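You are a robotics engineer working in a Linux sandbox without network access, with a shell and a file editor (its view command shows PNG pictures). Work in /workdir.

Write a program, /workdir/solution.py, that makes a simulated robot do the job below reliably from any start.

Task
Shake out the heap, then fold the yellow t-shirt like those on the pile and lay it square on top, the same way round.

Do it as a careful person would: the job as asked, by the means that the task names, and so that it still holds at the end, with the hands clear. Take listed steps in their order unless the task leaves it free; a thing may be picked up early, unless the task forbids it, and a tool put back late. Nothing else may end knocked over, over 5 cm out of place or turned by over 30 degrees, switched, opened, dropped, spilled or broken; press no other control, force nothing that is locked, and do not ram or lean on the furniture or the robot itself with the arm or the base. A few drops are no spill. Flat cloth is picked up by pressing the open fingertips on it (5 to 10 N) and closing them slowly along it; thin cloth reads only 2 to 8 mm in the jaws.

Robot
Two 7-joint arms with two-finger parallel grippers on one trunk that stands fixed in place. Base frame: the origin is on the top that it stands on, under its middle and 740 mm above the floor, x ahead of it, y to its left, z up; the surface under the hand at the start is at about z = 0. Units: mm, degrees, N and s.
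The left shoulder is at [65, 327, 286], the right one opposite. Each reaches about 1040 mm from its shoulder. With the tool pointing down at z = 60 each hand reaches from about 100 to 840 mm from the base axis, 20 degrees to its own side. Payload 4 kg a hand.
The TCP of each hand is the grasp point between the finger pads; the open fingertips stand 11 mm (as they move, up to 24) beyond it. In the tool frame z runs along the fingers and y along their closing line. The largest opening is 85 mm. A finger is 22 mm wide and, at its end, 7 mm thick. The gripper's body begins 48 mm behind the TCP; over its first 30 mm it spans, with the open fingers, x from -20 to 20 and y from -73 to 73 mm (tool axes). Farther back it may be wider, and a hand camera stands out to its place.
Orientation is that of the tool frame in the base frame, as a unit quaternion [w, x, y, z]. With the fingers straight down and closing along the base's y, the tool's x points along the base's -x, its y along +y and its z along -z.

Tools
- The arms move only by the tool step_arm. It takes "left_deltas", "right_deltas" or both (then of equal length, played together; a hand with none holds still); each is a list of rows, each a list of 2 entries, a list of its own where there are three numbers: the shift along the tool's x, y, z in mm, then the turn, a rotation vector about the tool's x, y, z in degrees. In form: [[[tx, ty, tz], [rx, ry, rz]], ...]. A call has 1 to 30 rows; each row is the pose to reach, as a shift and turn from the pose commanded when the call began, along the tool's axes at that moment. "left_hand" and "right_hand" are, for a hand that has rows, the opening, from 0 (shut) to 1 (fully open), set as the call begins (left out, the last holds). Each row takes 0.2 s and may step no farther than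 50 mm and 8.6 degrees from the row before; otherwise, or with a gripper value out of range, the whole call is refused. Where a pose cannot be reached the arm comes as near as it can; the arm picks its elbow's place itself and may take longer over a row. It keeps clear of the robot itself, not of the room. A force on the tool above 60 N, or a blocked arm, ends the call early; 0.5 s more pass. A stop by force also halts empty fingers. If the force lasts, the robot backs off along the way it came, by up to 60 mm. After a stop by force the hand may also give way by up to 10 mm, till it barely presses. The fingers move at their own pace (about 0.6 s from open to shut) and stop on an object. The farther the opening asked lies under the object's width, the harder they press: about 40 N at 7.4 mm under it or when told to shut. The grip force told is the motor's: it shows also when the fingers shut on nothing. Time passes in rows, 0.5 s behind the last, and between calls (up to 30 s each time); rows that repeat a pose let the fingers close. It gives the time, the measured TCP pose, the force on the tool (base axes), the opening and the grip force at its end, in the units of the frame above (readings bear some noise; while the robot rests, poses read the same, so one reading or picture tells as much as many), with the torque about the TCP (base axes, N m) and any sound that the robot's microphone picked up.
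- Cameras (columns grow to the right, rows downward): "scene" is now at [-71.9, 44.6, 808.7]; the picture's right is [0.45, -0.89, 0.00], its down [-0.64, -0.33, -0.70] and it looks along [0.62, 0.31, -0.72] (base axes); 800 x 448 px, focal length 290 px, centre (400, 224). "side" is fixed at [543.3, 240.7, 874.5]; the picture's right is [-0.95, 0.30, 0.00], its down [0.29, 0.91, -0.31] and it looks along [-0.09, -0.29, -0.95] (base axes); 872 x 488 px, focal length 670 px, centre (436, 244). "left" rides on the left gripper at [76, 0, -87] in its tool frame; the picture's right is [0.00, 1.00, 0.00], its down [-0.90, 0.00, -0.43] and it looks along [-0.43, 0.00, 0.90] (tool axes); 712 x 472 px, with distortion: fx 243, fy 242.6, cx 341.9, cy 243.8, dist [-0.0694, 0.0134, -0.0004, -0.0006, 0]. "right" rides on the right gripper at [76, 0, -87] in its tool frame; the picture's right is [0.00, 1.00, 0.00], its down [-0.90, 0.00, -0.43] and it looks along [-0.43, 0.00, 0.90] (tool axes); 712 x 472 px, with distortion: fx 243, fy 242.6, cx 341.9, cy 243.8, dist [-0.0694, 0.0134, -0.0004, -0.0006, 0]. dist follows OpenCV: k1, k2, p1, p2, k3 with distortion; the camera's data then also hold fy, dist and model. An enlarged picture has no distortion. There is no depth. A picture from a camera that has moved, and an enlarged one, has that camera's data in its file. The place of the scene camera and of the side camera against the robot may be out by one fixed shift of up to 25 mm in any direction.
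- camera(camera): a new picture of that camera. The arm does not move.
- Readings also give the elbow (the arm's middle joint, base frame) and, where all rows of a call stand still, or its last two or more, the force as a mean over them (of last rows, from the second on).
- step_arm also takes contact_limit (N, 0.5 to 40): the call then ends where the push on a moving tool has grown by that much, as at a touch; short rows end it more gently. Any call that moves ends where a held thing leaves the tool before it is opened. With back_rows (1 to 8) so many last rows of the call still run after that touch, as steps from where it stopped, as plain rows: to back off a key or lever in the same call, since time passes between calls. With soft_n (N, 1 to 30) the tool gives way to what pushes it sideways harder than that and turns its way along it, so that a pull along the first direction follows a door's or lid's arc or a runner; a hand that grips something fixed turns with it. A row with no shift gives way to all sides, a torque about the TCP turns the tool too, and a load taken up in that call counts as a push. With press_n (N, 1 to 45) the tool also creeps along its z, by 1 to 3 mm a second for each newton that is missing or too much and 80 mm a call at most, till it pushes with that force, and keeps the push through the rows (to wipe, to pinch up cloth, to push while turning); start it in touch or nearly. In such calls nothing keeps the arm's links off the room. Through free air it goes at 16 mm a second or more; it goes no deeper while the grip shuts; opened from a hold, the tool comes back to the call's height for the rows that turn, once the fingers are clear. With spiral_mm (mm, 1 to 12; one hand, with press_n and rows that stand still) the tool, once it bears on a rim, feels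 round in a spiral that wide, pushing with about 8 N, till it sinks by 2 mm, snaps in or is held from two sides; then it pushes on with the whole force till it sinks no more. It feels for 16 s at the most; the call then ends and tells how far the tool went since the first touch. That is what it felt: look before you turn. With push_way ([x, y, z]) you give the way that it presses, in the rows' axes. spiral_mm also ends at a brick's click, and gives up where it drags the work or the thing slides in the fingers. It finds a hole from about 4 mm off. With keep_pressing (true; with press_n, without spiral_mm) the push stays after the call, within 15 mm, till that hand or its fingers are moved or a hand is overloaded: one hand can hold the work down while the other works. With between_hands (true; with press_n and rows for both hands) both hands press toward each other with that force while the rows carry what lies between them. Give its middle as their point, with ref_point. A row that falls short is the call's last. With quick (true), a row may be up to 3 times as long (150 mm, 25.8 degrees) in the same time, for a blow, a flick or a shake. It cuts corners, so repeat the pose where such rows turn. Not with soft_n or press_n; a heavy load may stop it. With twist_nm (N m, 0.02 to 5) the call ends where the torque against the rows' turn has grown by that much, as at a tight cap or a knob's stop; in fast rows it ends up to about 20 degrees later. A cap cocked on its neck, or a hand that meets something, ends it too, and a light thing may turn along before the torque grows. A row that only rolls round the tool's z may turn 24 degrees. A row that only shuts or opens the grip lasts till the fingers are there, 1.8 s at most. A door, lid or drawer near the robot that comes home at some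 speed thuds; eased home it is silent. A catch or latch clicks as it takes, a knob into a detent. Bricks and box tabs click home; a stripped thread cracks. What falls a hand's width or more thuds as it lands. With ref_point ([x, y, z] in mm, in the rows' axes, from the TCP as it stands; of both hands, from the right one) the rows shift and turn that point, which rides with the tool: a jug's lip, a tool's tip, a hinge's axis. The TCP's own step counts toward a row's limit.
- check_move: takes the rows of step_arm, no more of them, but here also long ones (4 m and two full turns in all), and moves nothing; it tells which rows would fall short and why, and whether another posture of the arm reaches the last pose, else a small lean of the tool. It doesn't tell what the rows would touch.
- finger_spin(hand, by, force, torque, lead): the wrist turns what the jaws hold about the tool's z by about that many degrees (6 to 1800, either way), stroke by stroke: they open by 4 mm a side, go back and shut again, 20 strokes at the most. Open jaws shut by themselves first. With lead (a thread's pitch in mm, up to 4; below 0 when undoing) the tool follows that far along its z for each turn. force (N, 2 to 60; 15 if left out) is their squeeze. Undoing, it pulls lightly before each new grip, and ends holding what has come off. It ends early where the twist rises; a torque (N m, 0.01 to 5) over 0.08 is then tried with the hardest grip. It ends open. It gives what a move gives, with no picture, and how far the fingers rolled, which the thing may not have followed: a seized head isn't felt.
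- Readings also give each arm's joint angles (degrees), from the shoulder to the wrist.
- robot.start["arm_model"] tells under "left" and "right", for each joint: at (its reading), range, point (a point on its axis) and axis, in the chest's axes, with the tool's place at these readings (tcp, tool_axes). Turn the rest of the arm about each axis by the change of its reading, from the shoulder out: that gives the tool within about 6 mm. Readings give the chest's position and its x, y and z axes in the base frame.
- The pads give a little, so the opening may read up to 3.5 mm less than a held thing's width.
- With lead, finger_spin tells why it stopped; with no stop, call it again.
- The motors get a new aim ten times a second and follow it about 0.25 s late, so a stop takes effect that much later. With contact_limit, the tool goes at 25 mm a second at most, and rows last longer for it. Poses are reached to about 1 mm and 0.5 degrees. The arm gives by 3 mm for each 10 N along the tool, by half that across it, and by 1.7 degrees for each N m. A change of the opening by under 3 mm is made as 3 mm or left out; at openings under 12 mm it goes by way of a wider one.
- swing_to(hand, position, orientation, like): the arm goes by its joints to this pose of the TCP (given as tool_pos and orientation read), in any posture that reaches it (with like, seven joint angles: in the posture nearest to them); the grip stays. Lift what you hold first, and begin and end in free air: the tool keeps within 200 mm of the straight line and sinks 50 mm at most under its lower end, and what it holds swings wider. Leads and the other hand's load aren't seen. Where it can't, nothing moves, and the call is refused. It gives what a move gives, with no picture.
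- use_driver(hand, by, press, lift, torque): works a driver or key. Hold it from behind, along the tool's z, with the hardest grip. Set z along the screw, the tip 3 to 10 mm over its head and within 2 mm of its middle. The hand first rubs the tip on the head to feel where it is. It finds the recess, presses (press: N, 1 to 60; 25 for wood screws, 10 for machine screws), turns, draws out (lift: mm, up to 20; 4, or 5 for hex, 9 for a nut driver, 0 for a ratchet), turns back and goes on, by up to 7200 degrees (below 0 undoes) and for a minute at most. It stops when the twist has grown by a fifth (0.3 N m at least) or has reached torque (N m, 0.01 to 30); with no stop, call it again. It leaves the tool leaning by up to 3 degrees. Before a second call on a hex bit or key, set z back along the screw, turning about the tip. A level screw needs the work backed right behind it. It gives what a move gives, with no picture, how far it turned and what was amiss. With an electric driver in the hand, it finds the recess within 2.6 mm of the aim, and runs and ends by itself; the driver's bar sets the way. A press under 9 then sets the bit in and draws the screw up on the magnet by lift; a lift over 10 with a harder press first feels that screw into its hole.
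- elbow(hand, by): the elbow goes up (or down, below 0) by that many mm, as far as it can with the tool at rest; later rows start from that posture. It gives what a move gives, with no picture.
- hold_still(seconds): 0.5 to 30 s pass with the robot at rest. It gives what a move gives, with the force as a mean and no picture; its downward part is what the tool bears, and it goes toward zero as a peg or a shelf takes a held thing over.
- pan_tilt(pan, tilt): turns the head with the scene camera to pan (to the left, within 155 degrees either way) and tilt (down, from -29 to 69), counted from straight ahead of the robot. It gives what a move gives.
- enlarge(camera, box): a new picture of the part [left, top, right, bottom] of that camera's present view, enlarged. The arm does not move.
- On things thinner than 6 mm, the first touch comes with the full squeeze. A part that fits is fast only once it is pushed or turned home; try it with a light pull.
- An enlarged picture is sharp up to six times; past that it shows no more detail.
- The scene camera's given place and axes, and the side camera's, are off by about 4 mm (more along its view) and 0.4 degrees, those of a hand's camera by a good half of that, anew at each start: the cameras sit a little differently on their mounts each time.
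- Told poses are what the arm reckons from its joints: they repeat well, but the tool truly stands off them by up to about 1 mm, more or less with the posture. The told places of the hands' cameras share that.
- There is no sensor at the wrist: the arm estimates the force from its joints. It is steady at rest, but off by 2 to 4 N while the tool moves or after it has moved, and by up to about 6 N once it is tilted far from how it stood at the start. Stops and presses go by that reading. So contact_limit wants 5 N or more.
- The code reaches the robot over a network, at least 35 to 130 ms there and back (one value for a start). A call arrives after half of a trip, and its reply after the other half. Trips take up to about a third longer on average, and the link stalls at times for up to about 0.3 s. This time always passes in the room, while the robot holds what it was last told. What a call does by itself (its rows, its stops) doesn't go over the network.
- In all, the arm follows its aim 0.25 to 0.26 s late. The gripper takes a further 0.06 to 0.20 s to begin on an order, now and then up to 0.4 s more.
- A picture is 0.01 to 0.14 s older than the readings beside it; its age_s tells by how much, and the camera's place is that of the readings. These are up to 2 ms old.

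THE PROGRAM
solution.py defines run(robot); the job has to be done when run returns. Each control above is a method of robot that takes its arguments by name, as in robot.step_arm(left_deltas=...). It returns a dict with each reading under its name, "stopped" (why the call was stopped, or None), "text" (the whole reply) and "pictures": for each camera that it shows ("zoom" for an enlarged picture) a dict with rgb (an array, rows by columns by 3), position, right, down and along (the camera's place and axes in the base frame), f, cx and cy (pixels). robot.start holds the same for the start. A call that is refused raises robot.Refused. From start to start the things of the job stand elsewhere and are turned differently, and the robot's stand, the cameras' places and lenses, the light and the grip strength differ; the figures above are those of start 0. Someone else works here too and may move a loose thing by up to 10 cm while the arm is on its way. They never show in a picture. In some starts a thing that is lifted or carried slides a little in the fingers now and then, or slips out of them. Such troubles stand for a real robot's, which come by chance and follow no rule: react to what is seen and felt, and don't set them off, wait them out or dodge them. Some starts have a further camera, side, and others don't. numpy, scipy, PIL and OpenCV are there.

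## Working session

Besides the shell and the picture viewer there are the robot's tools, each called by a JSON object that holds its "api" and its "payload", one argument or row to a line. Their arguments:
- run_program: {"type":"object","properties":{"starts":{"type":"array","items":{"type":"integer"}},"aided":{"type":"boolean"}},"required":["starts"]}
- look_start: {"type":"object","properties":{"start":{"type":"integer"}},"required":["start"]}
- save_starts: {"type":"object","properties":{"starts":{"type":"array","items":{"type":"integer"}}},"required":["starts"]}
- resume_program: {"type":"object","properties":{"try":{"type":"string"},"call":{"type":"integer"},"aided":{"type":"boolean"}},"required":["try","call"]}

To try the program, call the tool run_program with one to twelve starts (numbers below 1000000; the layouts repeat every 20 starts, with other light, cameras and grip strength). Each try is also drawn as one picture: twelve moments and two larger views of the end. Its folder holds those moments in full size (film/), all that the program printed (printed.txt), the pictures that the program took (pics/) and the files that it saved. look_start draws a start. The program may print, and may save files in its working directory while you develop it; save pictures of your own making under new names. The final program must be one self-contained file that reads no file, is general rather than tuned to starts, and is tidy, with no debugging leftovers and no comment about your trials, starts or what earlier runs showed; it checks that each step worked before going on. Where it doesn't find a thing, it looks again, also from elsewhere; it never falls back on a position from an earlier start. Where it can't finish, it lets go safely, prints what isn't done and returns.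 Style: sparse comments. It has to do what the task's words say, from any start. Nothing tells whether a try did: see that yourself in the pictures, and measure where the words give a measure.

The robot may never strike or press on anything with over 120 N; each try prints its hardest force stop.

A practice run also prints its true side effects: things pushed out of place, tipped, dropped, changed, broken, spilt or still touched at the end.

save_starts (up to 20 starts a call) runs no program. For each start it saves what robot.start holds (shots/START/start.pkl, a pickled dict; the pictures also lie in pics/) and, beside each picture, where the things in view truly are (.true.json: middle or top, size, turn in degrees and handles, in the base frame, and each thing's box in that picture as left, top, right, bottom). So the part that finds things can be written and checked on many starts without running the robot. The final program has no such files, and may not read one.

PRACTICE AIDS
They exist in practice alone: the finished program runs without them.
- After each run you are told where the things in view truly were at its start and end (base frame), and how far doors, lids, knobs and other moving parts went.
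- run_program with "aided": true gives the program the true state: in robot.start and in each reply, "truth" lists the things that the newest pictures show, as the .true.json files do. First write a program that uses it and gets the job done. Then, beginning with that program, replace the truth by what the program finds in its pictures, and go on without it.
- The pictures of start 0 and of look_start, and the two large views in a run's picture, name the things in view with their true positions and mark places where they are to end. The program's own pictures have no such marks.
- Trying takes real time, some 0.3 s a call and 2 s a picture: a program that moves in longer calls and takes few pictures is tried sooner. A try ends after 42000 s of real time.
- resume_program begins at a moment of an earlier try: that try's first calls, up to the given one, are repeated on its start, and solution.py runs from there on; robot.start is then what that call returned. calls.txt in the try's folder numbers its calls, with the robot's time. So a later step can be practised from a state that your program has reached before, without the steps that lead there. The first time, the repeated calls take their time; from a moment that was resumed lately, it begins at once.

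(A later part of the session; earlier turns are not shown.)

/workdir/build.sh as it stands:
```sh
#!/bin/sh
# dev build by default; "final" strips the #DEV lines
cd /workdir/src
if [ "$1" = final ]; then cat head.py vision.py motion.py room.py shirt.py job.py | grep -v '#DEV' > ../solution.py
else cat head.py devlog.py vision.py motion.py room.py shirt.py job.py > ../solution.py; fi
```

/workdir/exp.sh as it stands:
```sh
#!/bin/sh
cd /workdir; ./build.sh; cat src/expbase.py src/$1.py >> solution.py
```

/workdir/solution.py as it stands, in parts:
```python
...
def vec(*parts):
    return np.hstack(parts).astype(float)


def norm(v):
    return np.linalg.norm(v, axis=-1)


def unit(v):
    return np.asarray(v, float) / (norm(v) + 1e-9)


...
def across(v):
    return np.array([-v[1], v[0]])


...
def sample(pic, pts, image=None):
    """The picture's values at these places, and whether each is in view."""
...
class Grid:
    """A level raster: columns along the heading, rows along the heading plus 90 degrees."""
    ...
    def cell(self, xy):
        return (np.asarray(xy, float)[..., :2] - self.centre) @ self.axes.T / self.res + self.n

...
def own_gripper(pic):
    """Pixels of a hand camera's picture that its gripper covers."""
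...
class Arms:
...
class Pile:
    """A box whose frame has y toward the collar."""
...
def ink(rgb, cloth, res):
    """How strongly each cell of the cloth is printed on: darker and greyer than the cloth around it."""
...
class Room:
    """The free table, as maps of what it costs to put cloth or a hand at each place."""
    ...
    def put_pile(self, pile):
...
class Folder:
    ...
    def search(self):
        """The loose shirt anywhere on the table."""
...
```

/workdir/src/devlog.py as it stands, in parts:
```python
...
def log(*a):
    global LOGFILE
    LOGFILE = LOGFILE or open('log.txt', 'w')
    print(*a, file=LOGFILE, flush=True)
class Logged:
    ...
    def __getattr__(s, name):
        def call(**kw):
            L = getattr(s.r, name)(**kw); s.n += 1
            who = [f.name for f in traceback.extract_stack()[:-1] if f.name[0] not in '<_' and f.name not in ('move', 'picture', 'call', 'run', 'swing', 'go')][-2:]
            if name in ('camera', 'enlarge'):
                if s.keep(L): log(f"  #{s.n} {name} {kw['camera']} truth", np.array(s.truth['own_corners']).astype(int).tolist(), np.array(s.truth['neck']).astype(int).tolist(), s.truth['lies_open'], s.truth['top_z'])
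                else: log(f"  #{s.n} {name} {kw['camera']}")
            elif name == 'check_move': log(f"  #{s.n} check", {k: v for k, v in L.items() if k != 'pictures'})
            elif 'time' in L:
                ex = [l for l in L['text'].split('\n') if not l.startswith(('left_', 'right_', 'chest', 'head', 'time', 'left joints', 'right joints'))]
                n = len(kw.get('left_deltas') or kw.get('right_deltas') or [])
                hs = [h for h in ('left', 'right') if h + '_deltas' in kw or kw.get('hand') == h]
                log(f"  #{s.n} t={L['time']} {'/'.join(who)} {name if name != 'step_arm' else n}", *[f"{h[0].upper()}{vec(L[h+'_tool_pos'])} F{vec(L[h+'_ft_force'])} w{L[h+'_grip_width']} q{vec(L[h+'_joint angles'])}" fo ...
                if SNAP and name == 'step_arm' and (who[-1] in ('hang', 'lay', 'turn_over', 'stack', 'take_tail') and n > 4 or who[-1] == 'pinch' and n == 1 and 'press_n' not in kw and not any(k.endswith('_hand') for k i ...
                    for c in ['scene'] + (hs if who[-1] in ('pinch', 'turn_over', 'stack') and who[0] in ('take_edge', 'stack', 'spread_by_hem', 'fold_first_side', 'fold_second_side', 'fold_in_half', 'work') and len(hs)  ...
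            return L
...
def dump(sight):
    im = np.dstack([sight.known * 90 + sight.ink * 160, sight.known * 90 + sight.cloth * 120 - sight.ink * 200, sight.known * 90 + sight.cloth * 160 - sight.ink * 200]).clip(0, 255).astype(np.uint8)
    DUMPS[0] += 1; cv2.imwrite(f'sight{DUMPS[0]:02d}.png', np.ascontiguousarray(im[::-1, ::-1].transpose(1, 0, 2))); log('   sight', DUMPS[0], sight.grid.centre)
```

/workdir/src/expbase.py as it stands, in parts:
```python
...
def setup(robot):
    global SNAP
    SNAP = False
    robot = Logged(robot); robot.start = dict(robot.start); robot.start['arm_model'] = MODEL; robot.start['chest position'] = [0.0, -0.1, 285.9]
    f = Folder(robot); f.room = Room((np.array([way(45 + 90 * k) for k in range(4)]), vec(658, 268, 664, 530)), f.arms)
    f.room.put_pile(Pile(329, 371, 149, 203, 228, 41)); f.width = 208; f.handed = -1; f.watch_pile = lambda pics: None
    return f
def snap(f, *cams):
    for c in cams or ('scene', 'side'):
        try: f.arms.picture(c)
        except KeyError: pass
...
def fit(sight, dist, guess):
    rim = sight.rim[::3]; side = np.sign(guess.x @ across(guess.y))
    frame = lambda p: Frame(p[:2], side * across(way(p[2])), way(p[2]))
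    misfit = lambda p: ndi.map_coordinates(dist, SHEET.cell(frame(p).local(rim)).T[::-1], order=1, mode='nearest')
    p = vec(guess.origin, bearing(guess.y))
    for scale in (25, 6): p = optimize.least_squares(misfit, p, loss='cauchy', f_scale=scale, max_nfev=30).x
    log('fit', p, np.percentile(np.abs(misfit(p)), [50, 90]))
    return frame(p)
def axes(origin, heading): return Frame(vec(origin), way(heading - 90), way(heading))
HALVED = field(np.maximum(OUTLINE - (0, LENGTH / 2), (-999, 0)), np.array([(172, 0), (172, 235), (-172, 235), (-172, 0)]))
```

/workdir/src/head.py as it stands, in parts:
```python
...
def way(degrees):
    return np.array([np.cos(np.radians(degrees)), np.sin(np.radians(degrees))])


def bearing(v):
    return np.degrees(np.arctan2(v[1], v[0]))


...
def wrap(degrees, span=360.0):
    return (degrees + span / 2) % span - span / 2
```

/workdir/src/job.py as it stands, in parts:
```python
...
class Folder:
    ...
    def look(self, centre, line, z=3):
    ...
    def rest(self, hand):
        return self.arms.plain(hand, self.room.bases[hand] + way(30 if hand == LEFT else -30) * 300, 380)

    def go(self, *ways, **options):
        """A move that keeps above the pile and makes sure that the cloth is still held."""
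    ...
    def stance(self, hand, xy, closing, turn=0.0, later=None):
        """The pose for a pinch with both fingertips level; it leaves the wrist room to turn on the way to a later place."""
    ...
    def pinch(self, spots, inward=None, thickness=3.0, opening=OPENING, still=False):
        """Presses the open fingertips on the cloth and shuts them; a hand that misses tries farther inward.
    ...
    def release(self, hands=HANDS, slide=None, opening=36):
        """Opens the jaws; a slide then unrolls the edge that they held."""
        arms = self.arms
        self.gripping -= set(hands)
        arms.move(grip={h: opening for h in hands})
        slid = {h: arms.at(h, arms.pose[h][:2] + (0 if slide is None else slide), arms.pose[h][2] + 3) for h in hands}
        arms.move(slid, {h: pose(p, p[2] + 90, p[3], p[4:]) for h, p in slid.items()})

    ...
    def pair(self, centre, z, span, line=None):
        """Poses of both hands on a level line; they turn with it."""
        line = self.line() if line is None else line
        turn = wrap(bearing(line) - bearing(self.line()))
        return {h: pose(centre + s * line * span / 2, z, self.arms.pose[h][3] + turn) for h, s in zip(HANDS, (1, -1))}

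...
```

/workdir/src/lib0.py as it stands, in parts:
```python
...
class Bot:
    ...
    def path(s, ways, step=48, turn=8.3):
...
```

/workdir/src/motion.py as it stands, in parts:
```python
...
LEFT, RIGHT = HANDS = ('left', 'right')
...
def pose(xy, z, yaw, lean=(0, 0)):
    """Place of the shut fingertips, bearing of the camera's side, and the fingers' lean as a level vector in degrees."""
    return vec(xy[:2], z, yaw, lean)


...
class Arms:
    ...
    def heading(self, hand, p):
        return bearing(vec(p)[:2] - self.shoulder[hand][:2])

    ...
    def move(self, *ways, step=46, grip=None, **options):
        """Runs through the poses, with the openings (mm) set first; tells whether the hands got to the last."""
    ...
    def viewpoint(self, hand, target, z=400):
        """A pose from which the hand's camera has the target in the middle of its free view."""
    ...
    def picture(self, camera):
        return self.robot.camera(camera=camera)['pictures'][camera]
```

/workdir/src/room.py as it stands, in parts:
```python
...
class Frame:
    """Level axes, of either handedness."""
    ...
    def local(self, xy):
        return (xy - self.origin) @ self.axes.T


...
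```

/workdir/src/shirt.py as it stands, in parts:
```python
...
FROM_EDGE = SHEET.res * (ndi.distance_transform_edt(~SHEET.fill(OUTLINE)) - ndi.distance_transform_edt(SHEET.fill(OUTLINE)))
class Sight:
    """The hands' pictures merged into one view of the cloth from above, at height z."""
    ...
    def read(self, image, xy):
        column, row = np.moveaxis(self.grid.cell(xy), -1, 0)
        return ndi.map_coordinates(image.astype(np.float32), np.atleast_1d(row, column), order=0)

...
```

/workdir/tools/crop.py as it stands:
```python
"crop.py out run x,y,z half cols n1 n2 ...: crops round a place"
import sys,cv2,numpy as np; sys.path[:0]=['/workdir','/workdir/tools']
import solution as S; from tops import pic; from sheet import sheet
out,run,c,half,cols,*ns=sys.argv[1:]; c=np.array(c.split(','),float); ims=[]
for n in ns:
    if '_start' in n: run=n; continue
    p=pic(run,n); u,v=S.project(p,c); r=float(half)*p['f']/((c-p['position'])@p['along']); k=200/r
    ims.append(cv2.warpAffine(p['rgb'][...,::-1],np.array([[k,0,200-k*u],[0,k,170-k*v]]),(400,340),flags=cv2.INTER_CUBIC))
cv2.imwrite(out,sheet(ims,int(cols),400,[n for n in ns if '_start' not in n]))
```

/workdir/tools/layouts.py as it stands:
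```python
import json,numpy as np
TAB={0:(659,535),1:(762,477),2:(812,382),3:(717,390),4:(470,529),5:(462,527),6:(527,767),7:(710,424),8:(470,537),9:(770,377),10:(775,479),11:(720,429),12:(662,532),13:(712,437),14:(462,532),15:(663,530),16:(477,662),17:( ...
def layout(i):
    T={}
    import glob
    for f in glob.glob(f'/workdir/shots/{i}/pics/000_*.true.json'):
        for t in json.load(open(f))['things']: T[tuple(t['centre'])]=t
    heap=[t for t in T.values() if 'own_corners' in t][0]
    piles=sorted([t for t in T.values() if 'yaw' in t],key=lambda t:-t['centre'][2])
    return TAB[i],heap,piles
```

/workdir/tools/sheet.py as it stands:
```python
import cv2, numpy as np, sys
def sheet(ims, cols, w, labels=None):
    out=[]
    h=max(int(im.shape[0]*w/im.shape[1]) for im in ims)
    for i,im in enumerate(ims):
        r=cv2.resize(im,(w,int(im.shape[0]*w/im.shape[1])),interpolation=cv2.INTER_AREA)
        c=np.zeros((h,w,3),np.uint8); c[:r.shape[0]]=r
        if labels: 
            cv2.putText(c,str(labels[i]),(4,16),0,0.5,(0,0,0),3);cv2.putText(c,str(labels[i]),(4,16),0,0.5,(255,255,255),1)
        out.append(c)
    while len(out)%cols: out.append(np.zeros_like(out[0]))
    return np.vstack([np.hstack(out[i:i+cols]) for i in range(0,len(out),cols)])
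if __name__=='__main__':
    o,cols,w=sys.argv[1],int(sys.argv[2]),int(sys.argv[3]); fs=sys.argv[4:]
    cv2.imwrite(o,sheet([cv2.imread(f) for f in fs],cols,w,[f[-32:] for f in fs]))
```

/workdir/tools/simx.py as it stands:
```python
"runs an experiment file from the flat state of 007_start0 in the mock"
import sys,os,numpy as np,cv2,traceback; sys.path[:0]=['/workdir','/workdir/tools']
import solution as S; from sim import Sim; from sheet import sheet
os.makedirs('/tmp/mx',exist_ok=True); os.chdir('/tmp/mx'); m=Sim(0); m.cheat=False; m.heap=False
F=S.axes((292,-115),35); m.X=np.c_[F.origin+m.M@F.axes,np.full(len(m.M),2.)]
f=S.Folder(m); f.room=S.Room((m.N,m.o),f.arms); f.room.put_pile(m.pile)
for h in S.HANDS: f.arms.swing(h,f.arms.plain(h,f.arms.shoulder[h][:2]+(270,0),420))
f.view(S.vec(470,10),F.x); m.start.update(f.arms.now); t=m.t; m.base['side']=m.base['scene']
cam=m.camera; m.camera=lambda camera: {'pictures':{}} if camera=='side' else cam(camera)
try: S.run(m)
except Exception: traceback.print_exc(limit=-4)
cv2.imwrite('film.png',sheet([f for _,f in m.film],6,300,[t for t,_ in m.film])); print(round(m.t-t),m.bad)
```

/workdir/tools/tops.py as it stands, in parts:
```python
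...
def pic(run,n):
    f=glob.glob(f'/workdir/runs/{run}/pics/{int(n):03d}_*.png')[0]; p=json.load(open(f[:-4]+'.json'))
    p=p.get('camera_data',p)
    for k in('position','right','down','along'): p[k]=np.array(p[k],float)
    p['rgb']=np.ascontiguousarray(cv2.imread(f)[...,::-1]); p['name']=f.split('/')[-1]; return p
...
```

View /workdir/v/a.png

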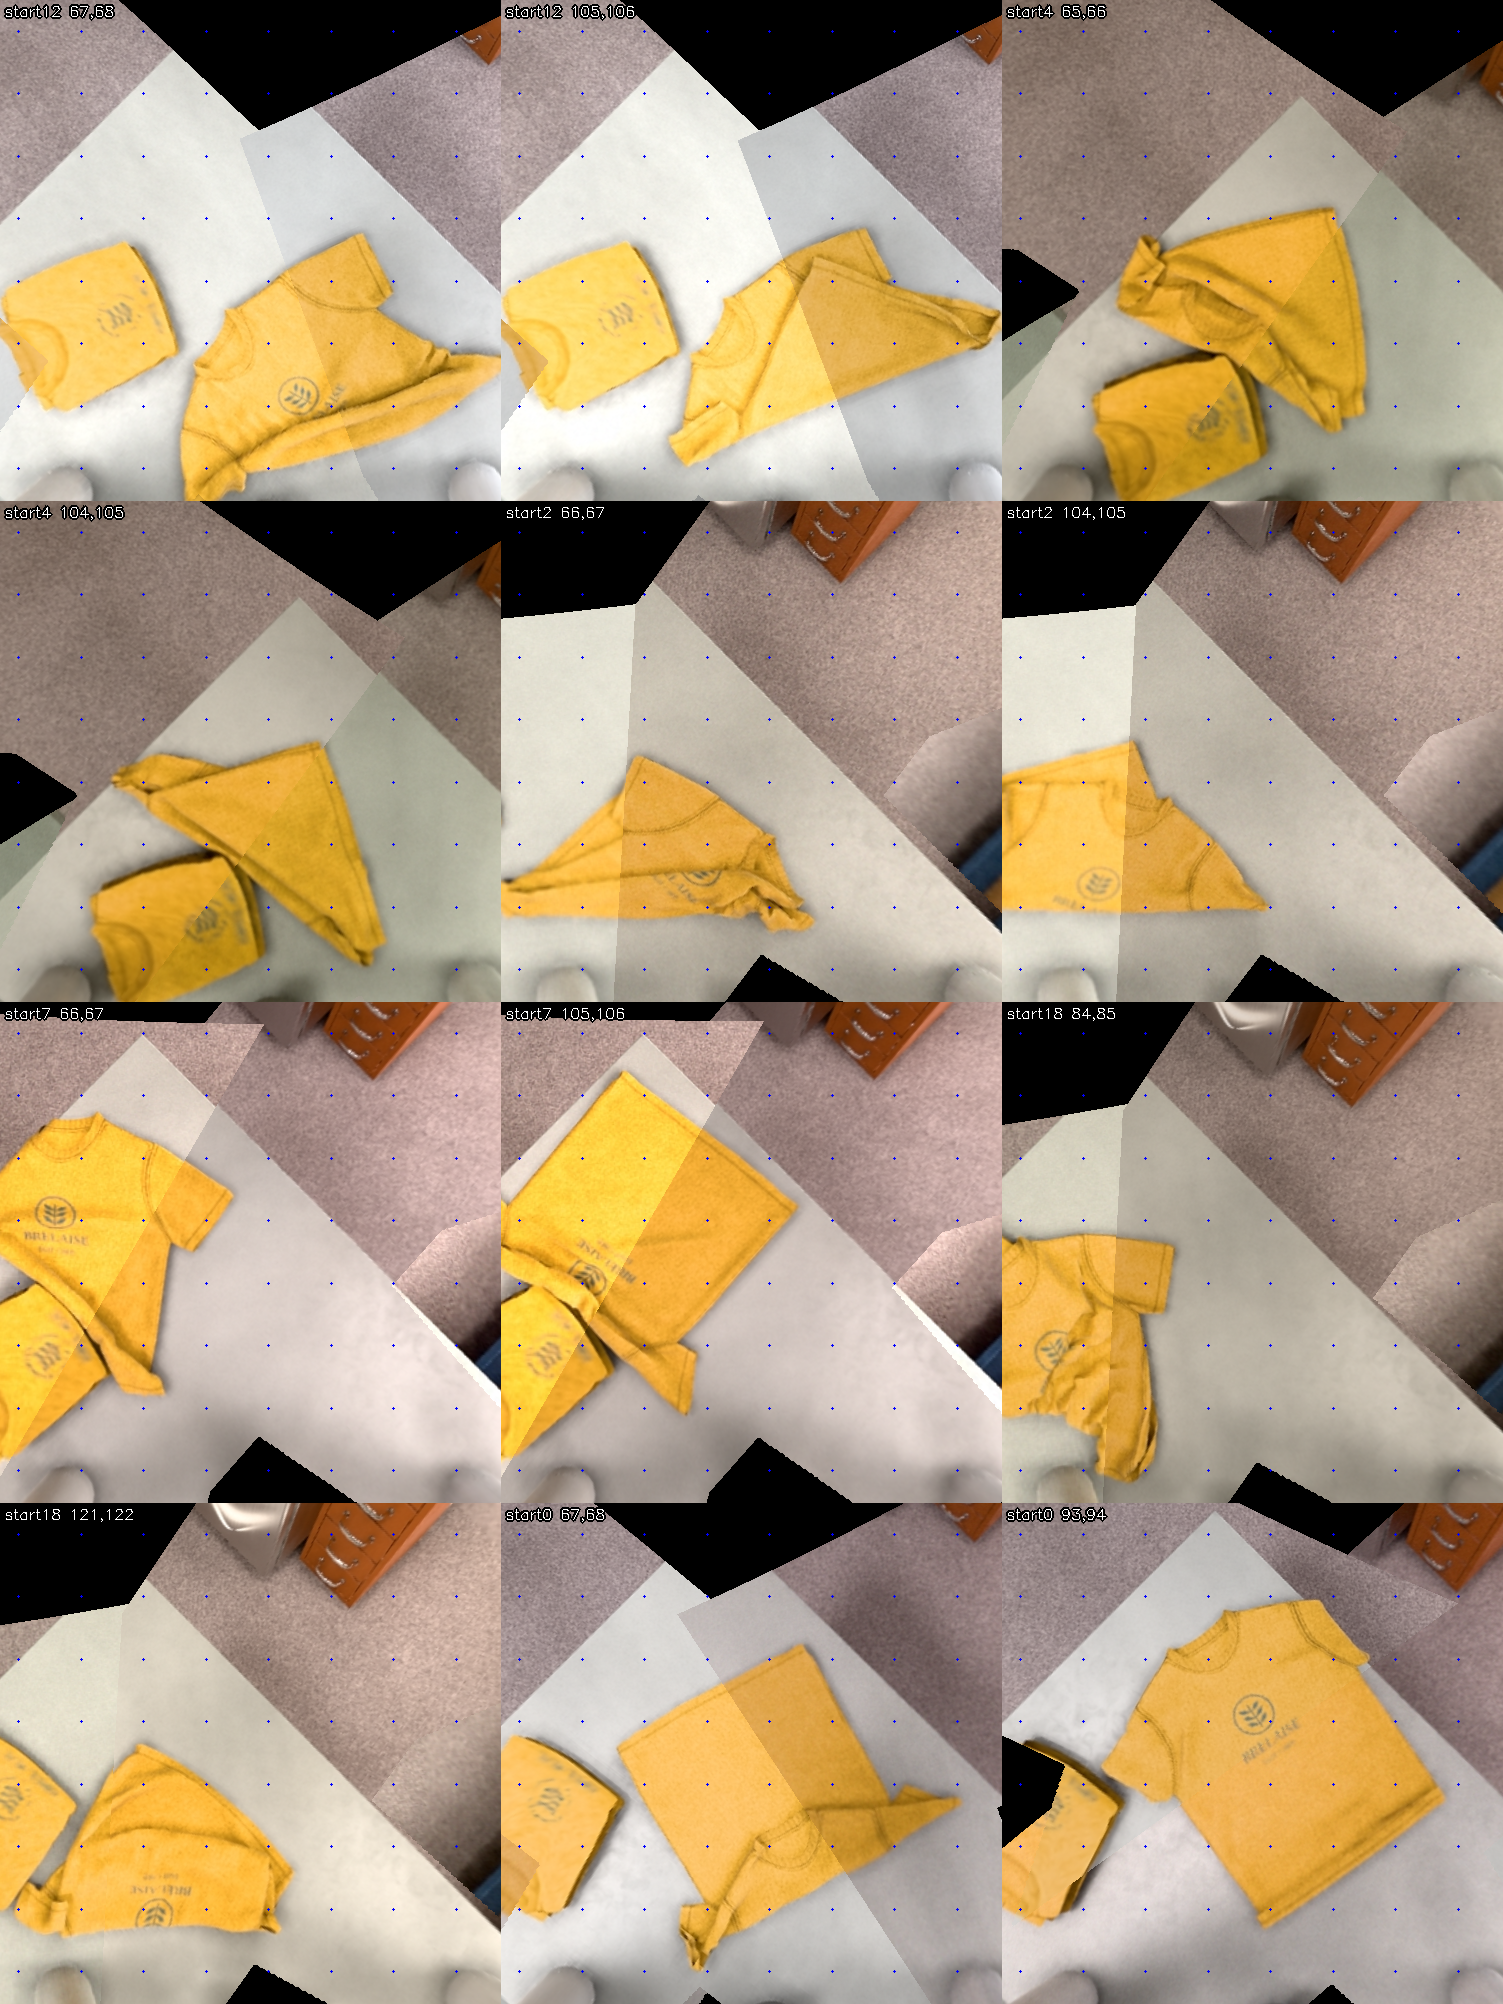

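```bash
cd /workdir && python - <<'E'
s=open('src/devlog.py').read()
s=s.replace("s.truth['lies_open'], s.truth['top_z'])","s.truth['lies_open'], s.truth['top_z'], 'C', np.array(s.truth['corners']).astype(int).tolist())")
open('src/devlog.py','w').write(s)
s=open('src/expbase.py').read()
s+='''
def tell(f, what):
    T, P = f.arms.robot.truth, f.room.pile.frame
    if T: log('TRUE', what, *[k + ' ' + str(np.c_[P.local(np.array(T[k]).reshape(-1, 3)[:, :2]), np.array(T[k]).reshape(-1, 3)[:, 2]].round().astype(int).tolist()).replace(' ', '') for k in ('corners', 'own_corners', 'neck', 'centre')], T['top_z'], T['lies_open'])
'''
open('src/expbase.py','w').write(s)
E
cat > src/xh2.py <<'E'
def run(robot):
    f = setup(robot); arms = f.arms
    sight = Sight([arms.picture(h) for h in HANDS], f.room, (470, 10), 3); dump(sight)
    F = fit(sight, FROM_EDGE, axes((292, -115), 35))
    lay = Frame(200 * way(45) + 315 * way(-45), way(45), way(135))
    spots = {h: f.stance(h, F(-s * 140, 238), bearing(F.y), 10, lay(19, s * 140)) for h, s in zip(HANDS, (1, -1))}
    f.pinch(spots, {LEFT: F.x, RIGHT: -F.x})
    f.go(f.pair(F(0, 235), 200, f.span()), f.pair(lay(290, 0), 265, f.span(), lay.y), step=70)
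    f.lay(lay, {LEFT: (19, 140), RIGHT: (19, -140)}, 235)
    f.release(slide=-lay.x * 40)
    sight = f.look(lay(120, 0), lay.y, 6)
    G = fit(sight, HALVED, axes(lay.origin, 45))
    P = f.room.pile.frame; z0 = 41; B = -1
    ys = {LEFT: 197, RIGHT: 20}
    turn = wrap(bearing(P.y) - bearing(G.y))
    spots = {h: pose(G(B * 112, y), 0, bearing(G.y)) for h, y in ys.items()}
    f.pinch(spots, {LEFT: -G.y, RIGHT: G.y}, thickness=6)
    span = f.span()
    line = f.line(); here = G(0, 107); there = P(B * 100, -8)
    f.go(f.pair(G(B * 60, 107), 250, span), f.pair(here, 430, span), step=70)
    f.go(*[f.pair(here + (there - here) * k, 430, span, way(bearing(line) + turn * k)) for k in np.linspace(0, 1, 7)[1:]], step=70); snap(f, 'side'); tell(f, 'hang')
    at = lambda x, z: f.pair(P(B * x, -8), z0 + z, span)
    for k, (start, far, low) in enumerate([((100, 385), (-165, 235), (-140, 185)), ((70, 385), (-135, 235), (-120, 185)), ((100, 385), (-185, 215), (-150, 165))]):
        if k: f.go(at(-40, 200), at(20, 330), at(*start), step=70); arms.move(*[{h: arms.at(h) for h in HANDS}] * 2)
        f.go(at(*start), at(*far), step=40); snap(f, 'side', 'right'); tell(f, f'far {k}')
        last = at(90, 20); last[RIGHT][4:] = -B * P.x * 25
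        f.go(at(*low), at(-20, 100), at(60, 36), last, step=35); snap(f, 'scene', 'side', 'left', 'right'); tell(f, f'laid {k}')
    arms.move({h: arms.at(h, z=z0 + 14) for h in HANDS})
    f.release(slide=B * P.x * 35, opening=30)
    arms.move({RIGHT: f.rest(RIGHT)}, step=100)
    for aside in (-110, 110):
        arms.move({LEFT: arms.viewpoint(LEFT, P.origin + aside * way(arms.heading(LEFT, P.origin) + 90), 340)}, step=100, grip={LEFT: 85}); snap(f, 'left')
    snap(f); tell(f, 'end')
E
./exp.sh xh2; python tools/simx.py; grep -E ' t=' /tmp/mx/log.txt | tail -22 | sed 's/F\[[^]]*\]//g' | cut -c1-200
```

```text
60 []
  #17 t=25.0 pinch 6 L[419. 155.  31.]  w38.0 q[ 29.  37.   4. 116.  -6.  27. -66.] R[295.  28.  31.]  w38.0 q[ 53.  40.  -6. 110.   7.  31. -18.]  
  #18 t=25.9 pinch 2 L[419. 155.  31.]  w38.0 q[ 29.  37.   4. 115.  -5.  27. -66.] R[295.  29.  31.]  w38.0 q[ 53.  40.  -5. 110.   6.  31. -17.]  
  #19 t=27.0 pinch 3 L[419. 155.  31.]  w4.0 q[ 28.  37.   4. 115.  -5.  27. -67.] R[295.  29.  31.]  w4.0 q[ 54.  40.  -4. 110.   6.  31. -16.]  
  #20 t=27.7 pinch 1 L[419. 155.  37.]  w4.0 q[ 28.  37.   4. 115.  -4.  28. -67.] R[295.  29.  37.]  w4.0 q[ 54.  39.  -4. 109.   5.  32. -16.]  
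  #21 t=29.7  7 L[497.  76. 454.]  w4.0 q[ 32.  26.   3.  45.  -2. 105. -74.] R[374. -51. 454.]  w4.0 q[ 41.  16.  -1.  61.   0. 103.   4.]  
  #22 t=32.6  12 L[208. 326. 454.]  w4.0 q[  11.  -22.    5.   96.    2.  106. -155.] R[357. 229. 453.]  w4.0 q[59. 38. -9. 28.  7. 97. 85.]  
  #24 t=34.9  9 L[345. 554. 300.]  w4.0 q[ -13.    9.   29.  100.   -4.   73. -105.] R[489. 448. 293.]  w4.0 q[60. 59. -3. 29.  3. 48. 87.]  
  #27 t=38.3  14 L[221. 336.  84.]  w4.0 q[  -2.   23.   -0.  139.    0.   38. -147.] R[360. 235.  83.]  w4.0 q[63. 44.  1. 92.  3. 19. 84.]  
  #32 t=41.1  9 L[224. 353. 450.]  w4.0 q[ -17.  -19.   -4.   95.   -2.  104. -137.] R[371. 253. 448.]  w4.0 q[62. 38. -1. 30.  1. 91. 87.]  
  #33 t=42.0  2 L[224. 352. 450.]  w4.0 q[ -16.  -19.   -4.   95.   -2.  104. -137.] R[372. 254. 448.]  w4.0 q[62. 38. -1. 29.  0. 92. 87.]  
  #34 t=44.1  8 L[330. 528. 300.]  w4.0 q[ -26.    5.   12.  103.   -1.   72. -111.] R[474. 424. 295.]  w4.0 q[61. 57. -0. 28. -0. 56. 88.]  
  #37 t=47.4  13 L[221. 336.  84.]  w4.0 q[  -5.   23.   -3.  139.    2.   38. -149.] R[360. 235.  83.]  w4.0 q[63. 44.  1. 92.  2. 19. 84.]  
  #42 t=50.2  9 L[209. 327. 450.]  w4.0 q[ -18.  -22.   -9.   96.   -3.  106. -140.] R[357. 229. 449.]  w4.0 q[62. 38. -0. 28.  0. 97. 87.]  
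  #43 t=51.1  2 L[208. 327. 450.]  w4.0 q[ -17.  -22.   -8.   96.   -3.  106. -140.] R[357. 230. 449.]  w4.0 q[62. 38. -0. 28.  0. 98. 87.]  
  #44 t=53.6  10 L[355. 571. 280.]  w4.0 q[ -30.   12.   12.   99.   -2.   70. -107.] R[499. 464. 272.]  w4.0 q[61. 61.  0. 29. -0. 43. 88.]  
  #47 t=57.1  14 L[221. 336.  84.]  w4.0 q[  -5.   23.   -4.  139.    2.   38. -149.] R[360. 235.  83.]  w4.0 q[63. 44.  1. 92.  2. 19. 84.]  
  #52 t=57.8  1 L[222. 336.  78.]  w4.0 q[  -5.   24.   -3.  139.    2.   37. -149.] R[360. 235.  77.]  w4.0 q[63. 44.  1. 92.  2. 18. 84.]  
  #53 t=58.5 release 1 L[222. 336.  78.]  w30.000000000000004 q[  -5.   24.   -3.  139.    2.   37. -149.] R[360. 236.  77.]  w30.000000000000004 q[63. 44.  1. 92.  2. 18. 84.]  
  #54 t=59.8 release 4 L[200. 305. 172.]  w30.000000000000004 q[   6.   -2.   -3.  139.   -0.   54. -157.] R[342. 205. 170.]  w30.000000000000004 q[64. 32.  1. 95.  3. 28. 84.]  
  #55 t=62.7  12 R[ 319. -481.  403.]  w30.000000000000004 q[ 5. -4. 34. 92.  2. 91. -2.]  
  #56 t=65.7  11 L[293. 275. 364.]  w85.0 q[ 36. -14.  16. 108.   4.  82.  -7.]  
  #58 t=66.8  3 L[266. 453. 364.]  w85.0 q[ 15. -18.  31. 108.  10.  83. -16.]  
```

{"api": "resume_program", "payload": {
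  "try": "007_start0",
  "call": 82,
  "aided": true
}}

```text
start 0: the program ran to its end; ended at 203 s after 61 calls; force stops 0; side effects: none; picture: runs/009_start0/film.png
truly, at the start (base frame, mm): yellow t-shirt middle [623.0, 85.0, 35.0], its own corners (two of the hem, then the upper outer ends) [[676.0, 146.0, 2.0], [643.0, 75.0, 1.0], [535.0, 133.0, 1.0], [717.0, 88.0, 3.0]], the middle of its top edge [525.0, 44.0, 2.0], 18% lying open; folded yellow t-shirt middle [329.0, 371.0, 31.0], turned 59.0 degrees; folded yellow t-shirt middle [322.0, 368.0, 10.0], turned 57.0 degrees
truly, at the end (base frame, mm): yellow t-shirt middle [335.0, 375.0, 48.0], its own corners (two of the hem, then the upper outer ends) [[205.0, 371.0, 46.0], [304.0, 497.0, 36.0], [330.0, 379.0, 43.0], [314.0, 398.0, 49.0]], the middle of its top edge [228.0, 423.0, 47.0], 33% lying open; folded yellow t-shirt middle [322.0, 366.0, 31.0], turned 62.0 degrees; folded yellow t-shirt middle [316.0, 363.0, 10.0], turned 60.0 degrees
```

```bash
cd /workdir; R=$(ls -d runs/* | tail -1); grep -E 'TRUE|fit|STOP|NOTE' $R/log.txt | cut -c1-330; ls $R/pics/*.png | xargs -n1 basename | tr '\n' ' '
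```

```text
fit [ 255. -147.   34.] [ 7. 22.]
fit [366. -81.  45.] [ 6. 20.]
TRUE hang corners [[-44,-108,173],[-85,120,386],[-103,123,398],[-133,-108,383]] own_corners [[-98,87,367],[-120,84,159],[-74,-5,67],[-122,12,293]] neck [[-89,107,332]] centre [[-94,-11,305]] 443.0 0.09
TRUE far 0 corners [[183,-111,225],[178,122,236],[88,91,51],[61,-94,49]] own_corners [[164,88,217],[86,83,65],[5,-2,48],[142,16,141]] neck [[174,108,182]] centre [[146,-10,164]] 293.0 0.18
TRUE laid 0 corners [[124,-118,34],[112,123,31],[-94,115,71],[-96,-115,72]] own_corners [[-57,105,58],[68,83,52],[7,1,42],[11,20,53]] neck [[4,110,51]] centre [[11,-7,50]] 80.0 0.31
TRUE far 1 corners [[149,-117,153],[149,122,235],[59,98,58],[35,-92,48]] own_corners [[130,93,218],[55,89,62],[-20,3,49],[112,16,140]] neck [[143,110,181]] centre [[118,-7,162]] 292.0 0.17
TRUE laid 1 corners [[113,-112,57],[103,121,45],[-90,127,51],[-95,-115,73]] own_corners [[-55,106,56],[43,90,43],[-22,5,43],[24,22,51]] neck [[4,110,51]] centre [[6,-7,52]] 85.0 0.3
TRUE far 2 corners [[205,-109,206],[197,122,215],[85,91,54],[70,-100,48]] own_corners [[179,92,199],[85,91,54],[10,-5,48],[167,17,119]] neck [[186,110,161]] centre [[163,-11,146]] 273.0 0.2
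TRUE laid 2 corners [[129,-120,40],[109,117,26],[-93,126,51],[-94,-115,71]] own_corners [[-56,105,56],[103,78,36],[13,1,43],[22,23,49]] neck [[3,109,49]] centre [[14,-7,49]] 80.0 0.31
TRUE end corners [[127,-111,37],[100,124,30],[-115,113,52],[-103,-116,61]] own_corners [[-64,106,46],[95,86,36],[7,3,43],[15,27,49]] neck [[-7,113,47]] centre [[7,-3,48]] 67.0 0.33
103_left.png 104_right.png 119_left.png 120_right.png 129_side.png 132_side.png 133_right.png 135_scene.png 136_side.png 137_left.png 138_right.png 142_side.png 143_right.png 146_scene.png 147_side.png 148_left.png 149_right.png 153_side.png 154_right.png 157_scene.png 158_side.png 159_left.png 160_right.png 167_left.png 169_left.png 170_scene.png 171_side.png 
```

```bash
cd /workdir && grep -E ' t=' runs/009_start0/log.txt | tail -20 | sed 's/q\[[^]]*\]//g' | cut -c1-140; python tools/tops.py v/b.png c=329,371 h=190 r=.95 z=52 cols=4 009_start0 167 169 170 && python tools/crop.py v/a.png 009_start0 329,371,55 230 4 135 138 137 146 149 148 157 160 159 170 167 169 && python - <<'E'
import cv2,numpy as np
a=cv2.imread('/workdir/v/a.png'); b=cv2.imread('/workdir/v/b.png'); w=min(a.shape[1],b.shape[1]); cv2.imwrite('/workdir/v/a.png',np.vstack([a[:,:w],b[:,:w]]))
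E
```

```text
  #19 t=152.1 pinch 3 L[425. 137.  29.] F[-2. -1.  6.] w6.8  R[302.  13.  28.] F[-0.  1.  9.] w6.5   
  #20 t=152.8 pinch 1 L[425. 138.  34.] F[-0. -1. -1.] w6.8  R[299.  11.  34.] F[-1.  2. -0.] w6.5   
  #21 t=155.0  7 L[503.  59. 454.] F[-1. -0. -1.] w6.8  R[380. -68. 453.] F[-0.  0. -0.] w6.5   
  #22 t=159.2  12 L[210. 327. 450.] F[ 1. -2.  1.] w6.5  R[359. 229. 452.] F[-2.  2. -1.] w6.0   
  #24 t=162.6  9 L[345. 555. 300.] F[-3. -2.  1.] w6.5  R[489. 448. 293.] F[-1.  5. -1.] w5.2   
  #27 t=167.2  14 L[220. 336.  84.] F[-1.  1.  1.] w6.0  R[361. 235.  82.] F[-1.  2.  0.] w4.8   
  #32 t=170.7  9 L[225. 353. 450.] F[-1.  1. -0.] w6.0  R[370. 252. 448.] F[-1.  2. -1.] w4.8   
  #33 t=171.7  2 L[224. 352. 451.] F[-0.  1. -0.] w6.0  R[372. 254. 449.] F[-1.  2. -1.] w4.8   
  #34 t=174.1  8 L[329. 528. 299.] F[-0. -1. -1.] w6.0  R[473. 423. 293.] F[-1.  4. -1.] w4.8   
  #37 t=177.8  13 L[221. 336.  84.] F[-2.  1. -0.] w6.0  R[360. 236.  84.] F[-1.  3.  0.] w4.5   
  #42 t=182.0  9 L[208. 327. 449.] F[-1.  0. -1.] w6.0  R[357. 229. 448.] F[-1.  2. -1.] w4.5   
  #43 t=183.8  2 L[208. 327. 450.] F[-1.  1. -1.] w6.0  R[357. 229. 449.] F[-1.  2. -1.] w4.5   
  #44 t=186.5  10 L[355. 572. 280.] F[-3. -2. -0.] w6.0  R[499. 464. 273.] F[-2.  4.  0.] w4.5   
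  #47 t=190.4  14 L[222. 334.  84.] F[-2.  0.  0.] w6.0  R[361. 237.  82.] F[-1.  3.  0.] w4.0   
  #52 t=191.6  1 L[222. 336.  78.] F[-2. -1.  2.] w6.0  R[361. 235.  77.] F[-1.  3.  2.] w4.0   
  #53 t=193.3 release 1 L[221. 335.  77.] F[-3. -0.  1.] w30.0  R[360. 236.  75.] F[-1.  2.  1.] w30.0   
  #54 t=195.8 release 4 L[199. 305. 170.] F[-2.  0. -2.] w30.0  R[342. 205. 170.] F[-1.  2. -1.] w30.0   
  #55 t=198.8  12 R[ 322. -480.  402.] F[-2.  1. -0.] w30.0   
  #56 t=201.7  11 L[292. 275. 366.] F[-1. -1. -2.] w85.2   
  #58 t=203.1  3 L[266. 453. 364.] F[-2. -2.  1.] w85.2   
```

View /workdir/v/a.png

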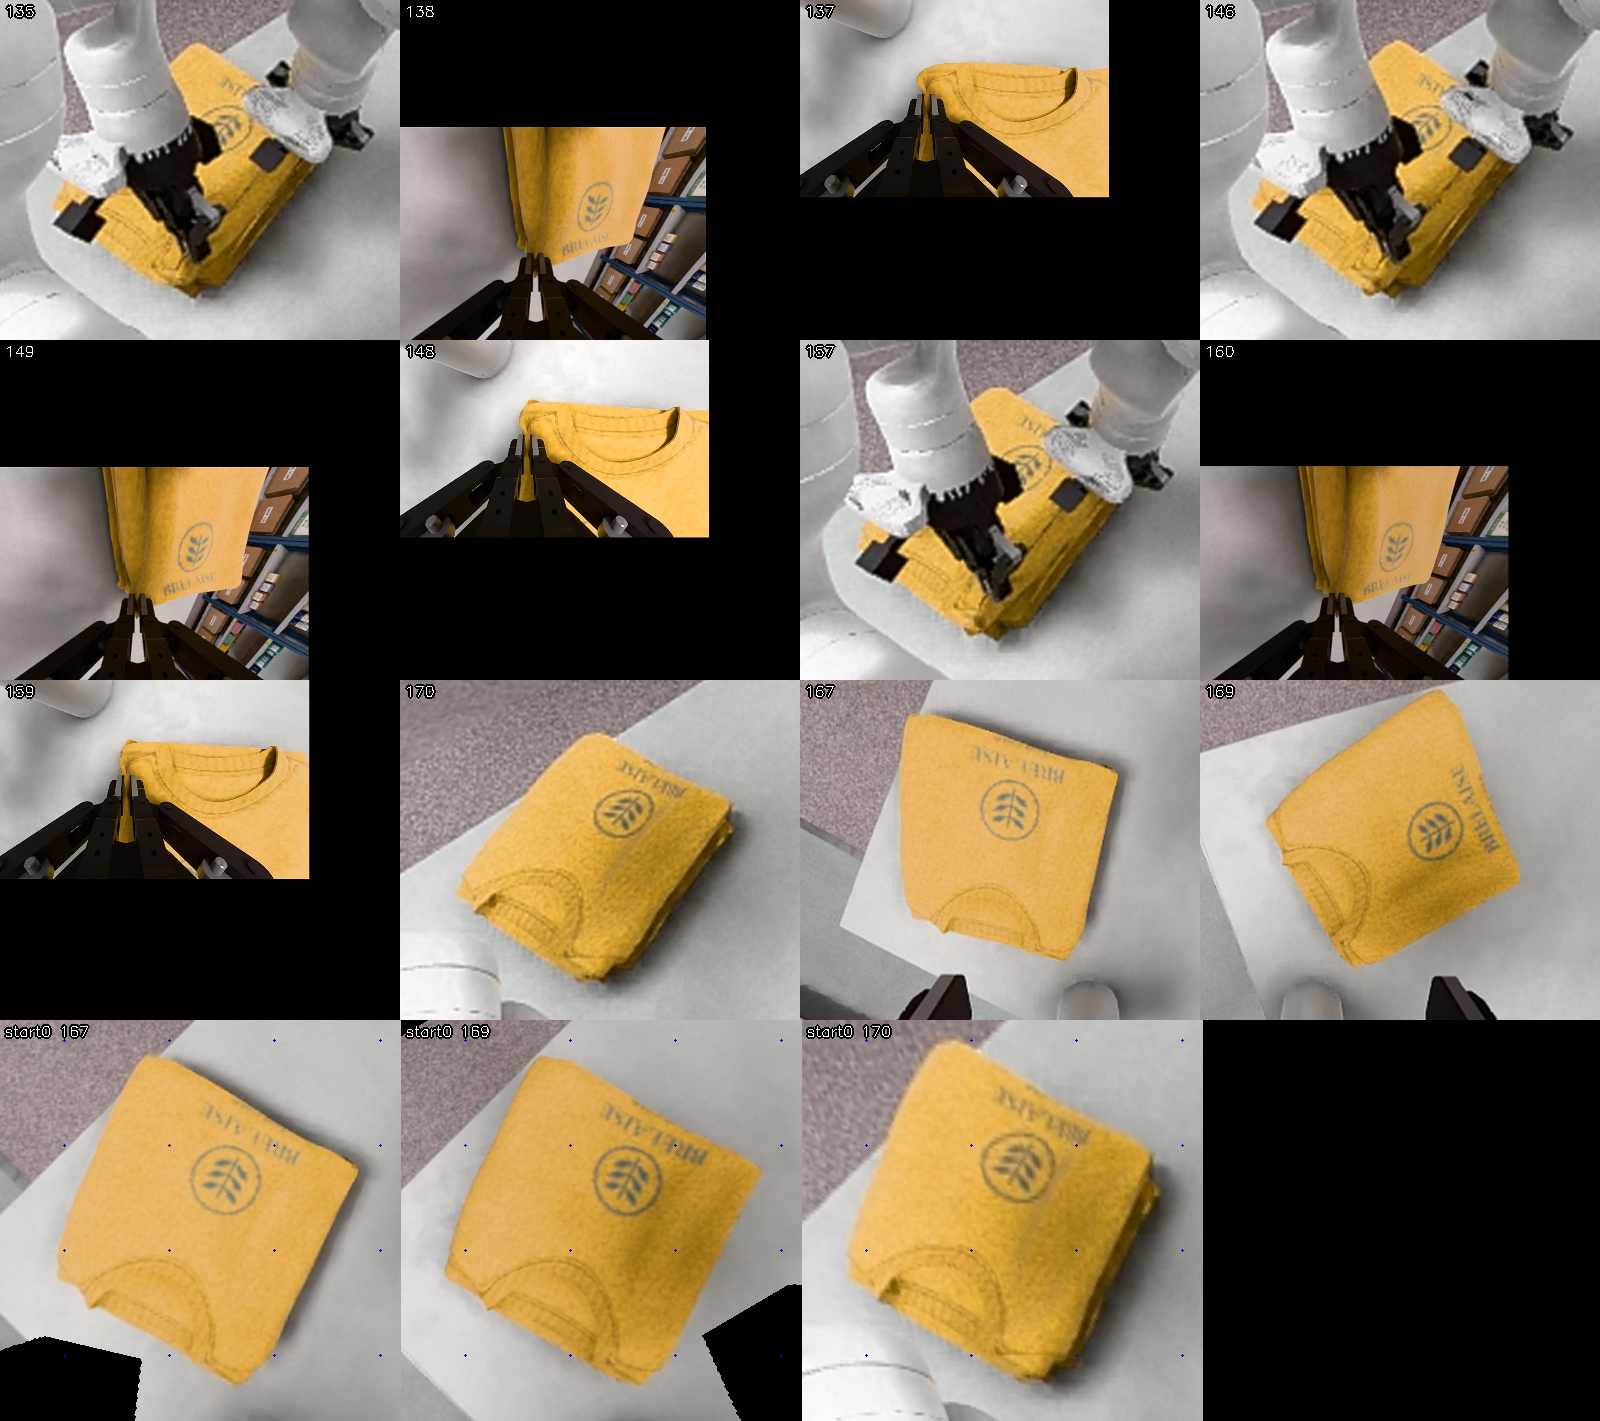

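```bash
cd /workdir
cat > tools/lays.py <<'E'
"real lays as test cases: (name, pics, room, frame, span, truth)"
import sys,re,glob,pickle,ast,numpy as np; sys.path[:0]=['/workdir','/workdir/tools']
import solution as S
from tops import pic
from layouts import layout
class R: start=pickle.load(open('/workdir/shots/0/start.pkl','rb'))
def room(i):
    (a,b),heap,piles=layout(i%20); m=i%20 in(6,16); p=piles[0]
    r=S.Room((np.array([S.way(45+90*k) for k in range(4)]),S.vec(a,900 if m else 800-b,800-a if m else 900,b)),S.Arms(R))
    r.put_pile(S.Pile(*p['centre'][:2],p['yaw']+90,203,228,38)); return r
def old():
    out=[]
    for i,prs in {12:[(67,68),(105,106)],4:[(65,66),(104,105)],2:[(66,67),(104,105)],7:[(66,67),(105,106)],18:[(84,85),(121,122)],0:[(67,68),(93,94)]}.items():
        L=open(f'/workdir/runs/007_start{i}/log.txt').read().split('\n'); cases=[]
        for k,l in enumerate(L):
            if 'shirt fit' in l:
                lay=[x for x in L[:k] if re.search(r'/lay \d',x)][-2:]; tr=[x for x in L[:k] if 'truth' in x][-1]
                (l0,r0),(l1,r1)=[[np.array(v.split(),float) for v in re.findall(r' [LR]\[([^\]]*)\]',x)] for x in lay]
                y=S.unit((l1-r1)[:2]); x=S.across(y); x*=np.sign(x@(l0+r0-l1-r1)[:2])
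                a,b=re.search(r'truth (\[\[.*?\]\]) (\[.*?\])',tr).groups()
                cases.append((S.Frame((l1+r1)[:2]/2,x,y),S.norm((l1-r1)[:2]),np.array(ast.literal_eval(a)+[ast.literal_eval(b)],float)))
        for pr,(f,sp,t) in zip(prs,cases): out.append((f'{i}:{pr[0]}',[pic(f'007_start{i}',n) for n in pr],room(i),f,sp,t))
    return out
E
./build.sh; cat > /tmp/t1.py <<'E'
import sys; sys.path[:0]=['/workdir','/workdir/tools']
from lays import *; import cv2; from sheet import sheet
ims=[];lab=[]
for name,pics,r,f,sp,t in old():
    s=S.Sight(pics,r,f(170,0),3); g=S.Grid((170,0),360,1.8); pl=f.origin+g.xy@f.axes
    best=np.full(pl.shape[:2],np.inf); im=np.zeros(pl.shape[:2]+(3,),np.uint8)
    for p in pics:
        P=np.dstack([pl,np.full(pl.shape[:2],3)]); rgb,seen=S.sample(p,P); seen&=S.sample(p,P,S.own_gripper(p).astype(np.uint8))[0]==0; a=S.norm(pl-p['position'][:2]); k=seen&(a<best); best[k]=a[k]; im[k]=rgb[k][:,::-1]
    im[s.read(s.known,pl)==0]//=2
    for k,q in enumerate(t): cv2.circle(im,tuple(g.cell(f.local(q[:2])).astype(int).tolist()),4,[(255,0,0),(255,0,0),(0,0,255),(0,0,255),(0,160,0)][k],-1)
    for y in(-sp/2,sp/2): cv2.drawMarker(im,tuple(g.cell((0,y)).astype(int).tolist()),(0,0,0))
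    ims.append(im); lab.append(f'{name} {sp:.0f} ink {s.ink[s.cloth].sum()*6.25:.0f}')
cv2.imwrite('/workdir/v/a.png',sheet(ims,4,401,lab))
E
python /tmp/t1.py
```

```text
(no output)
```

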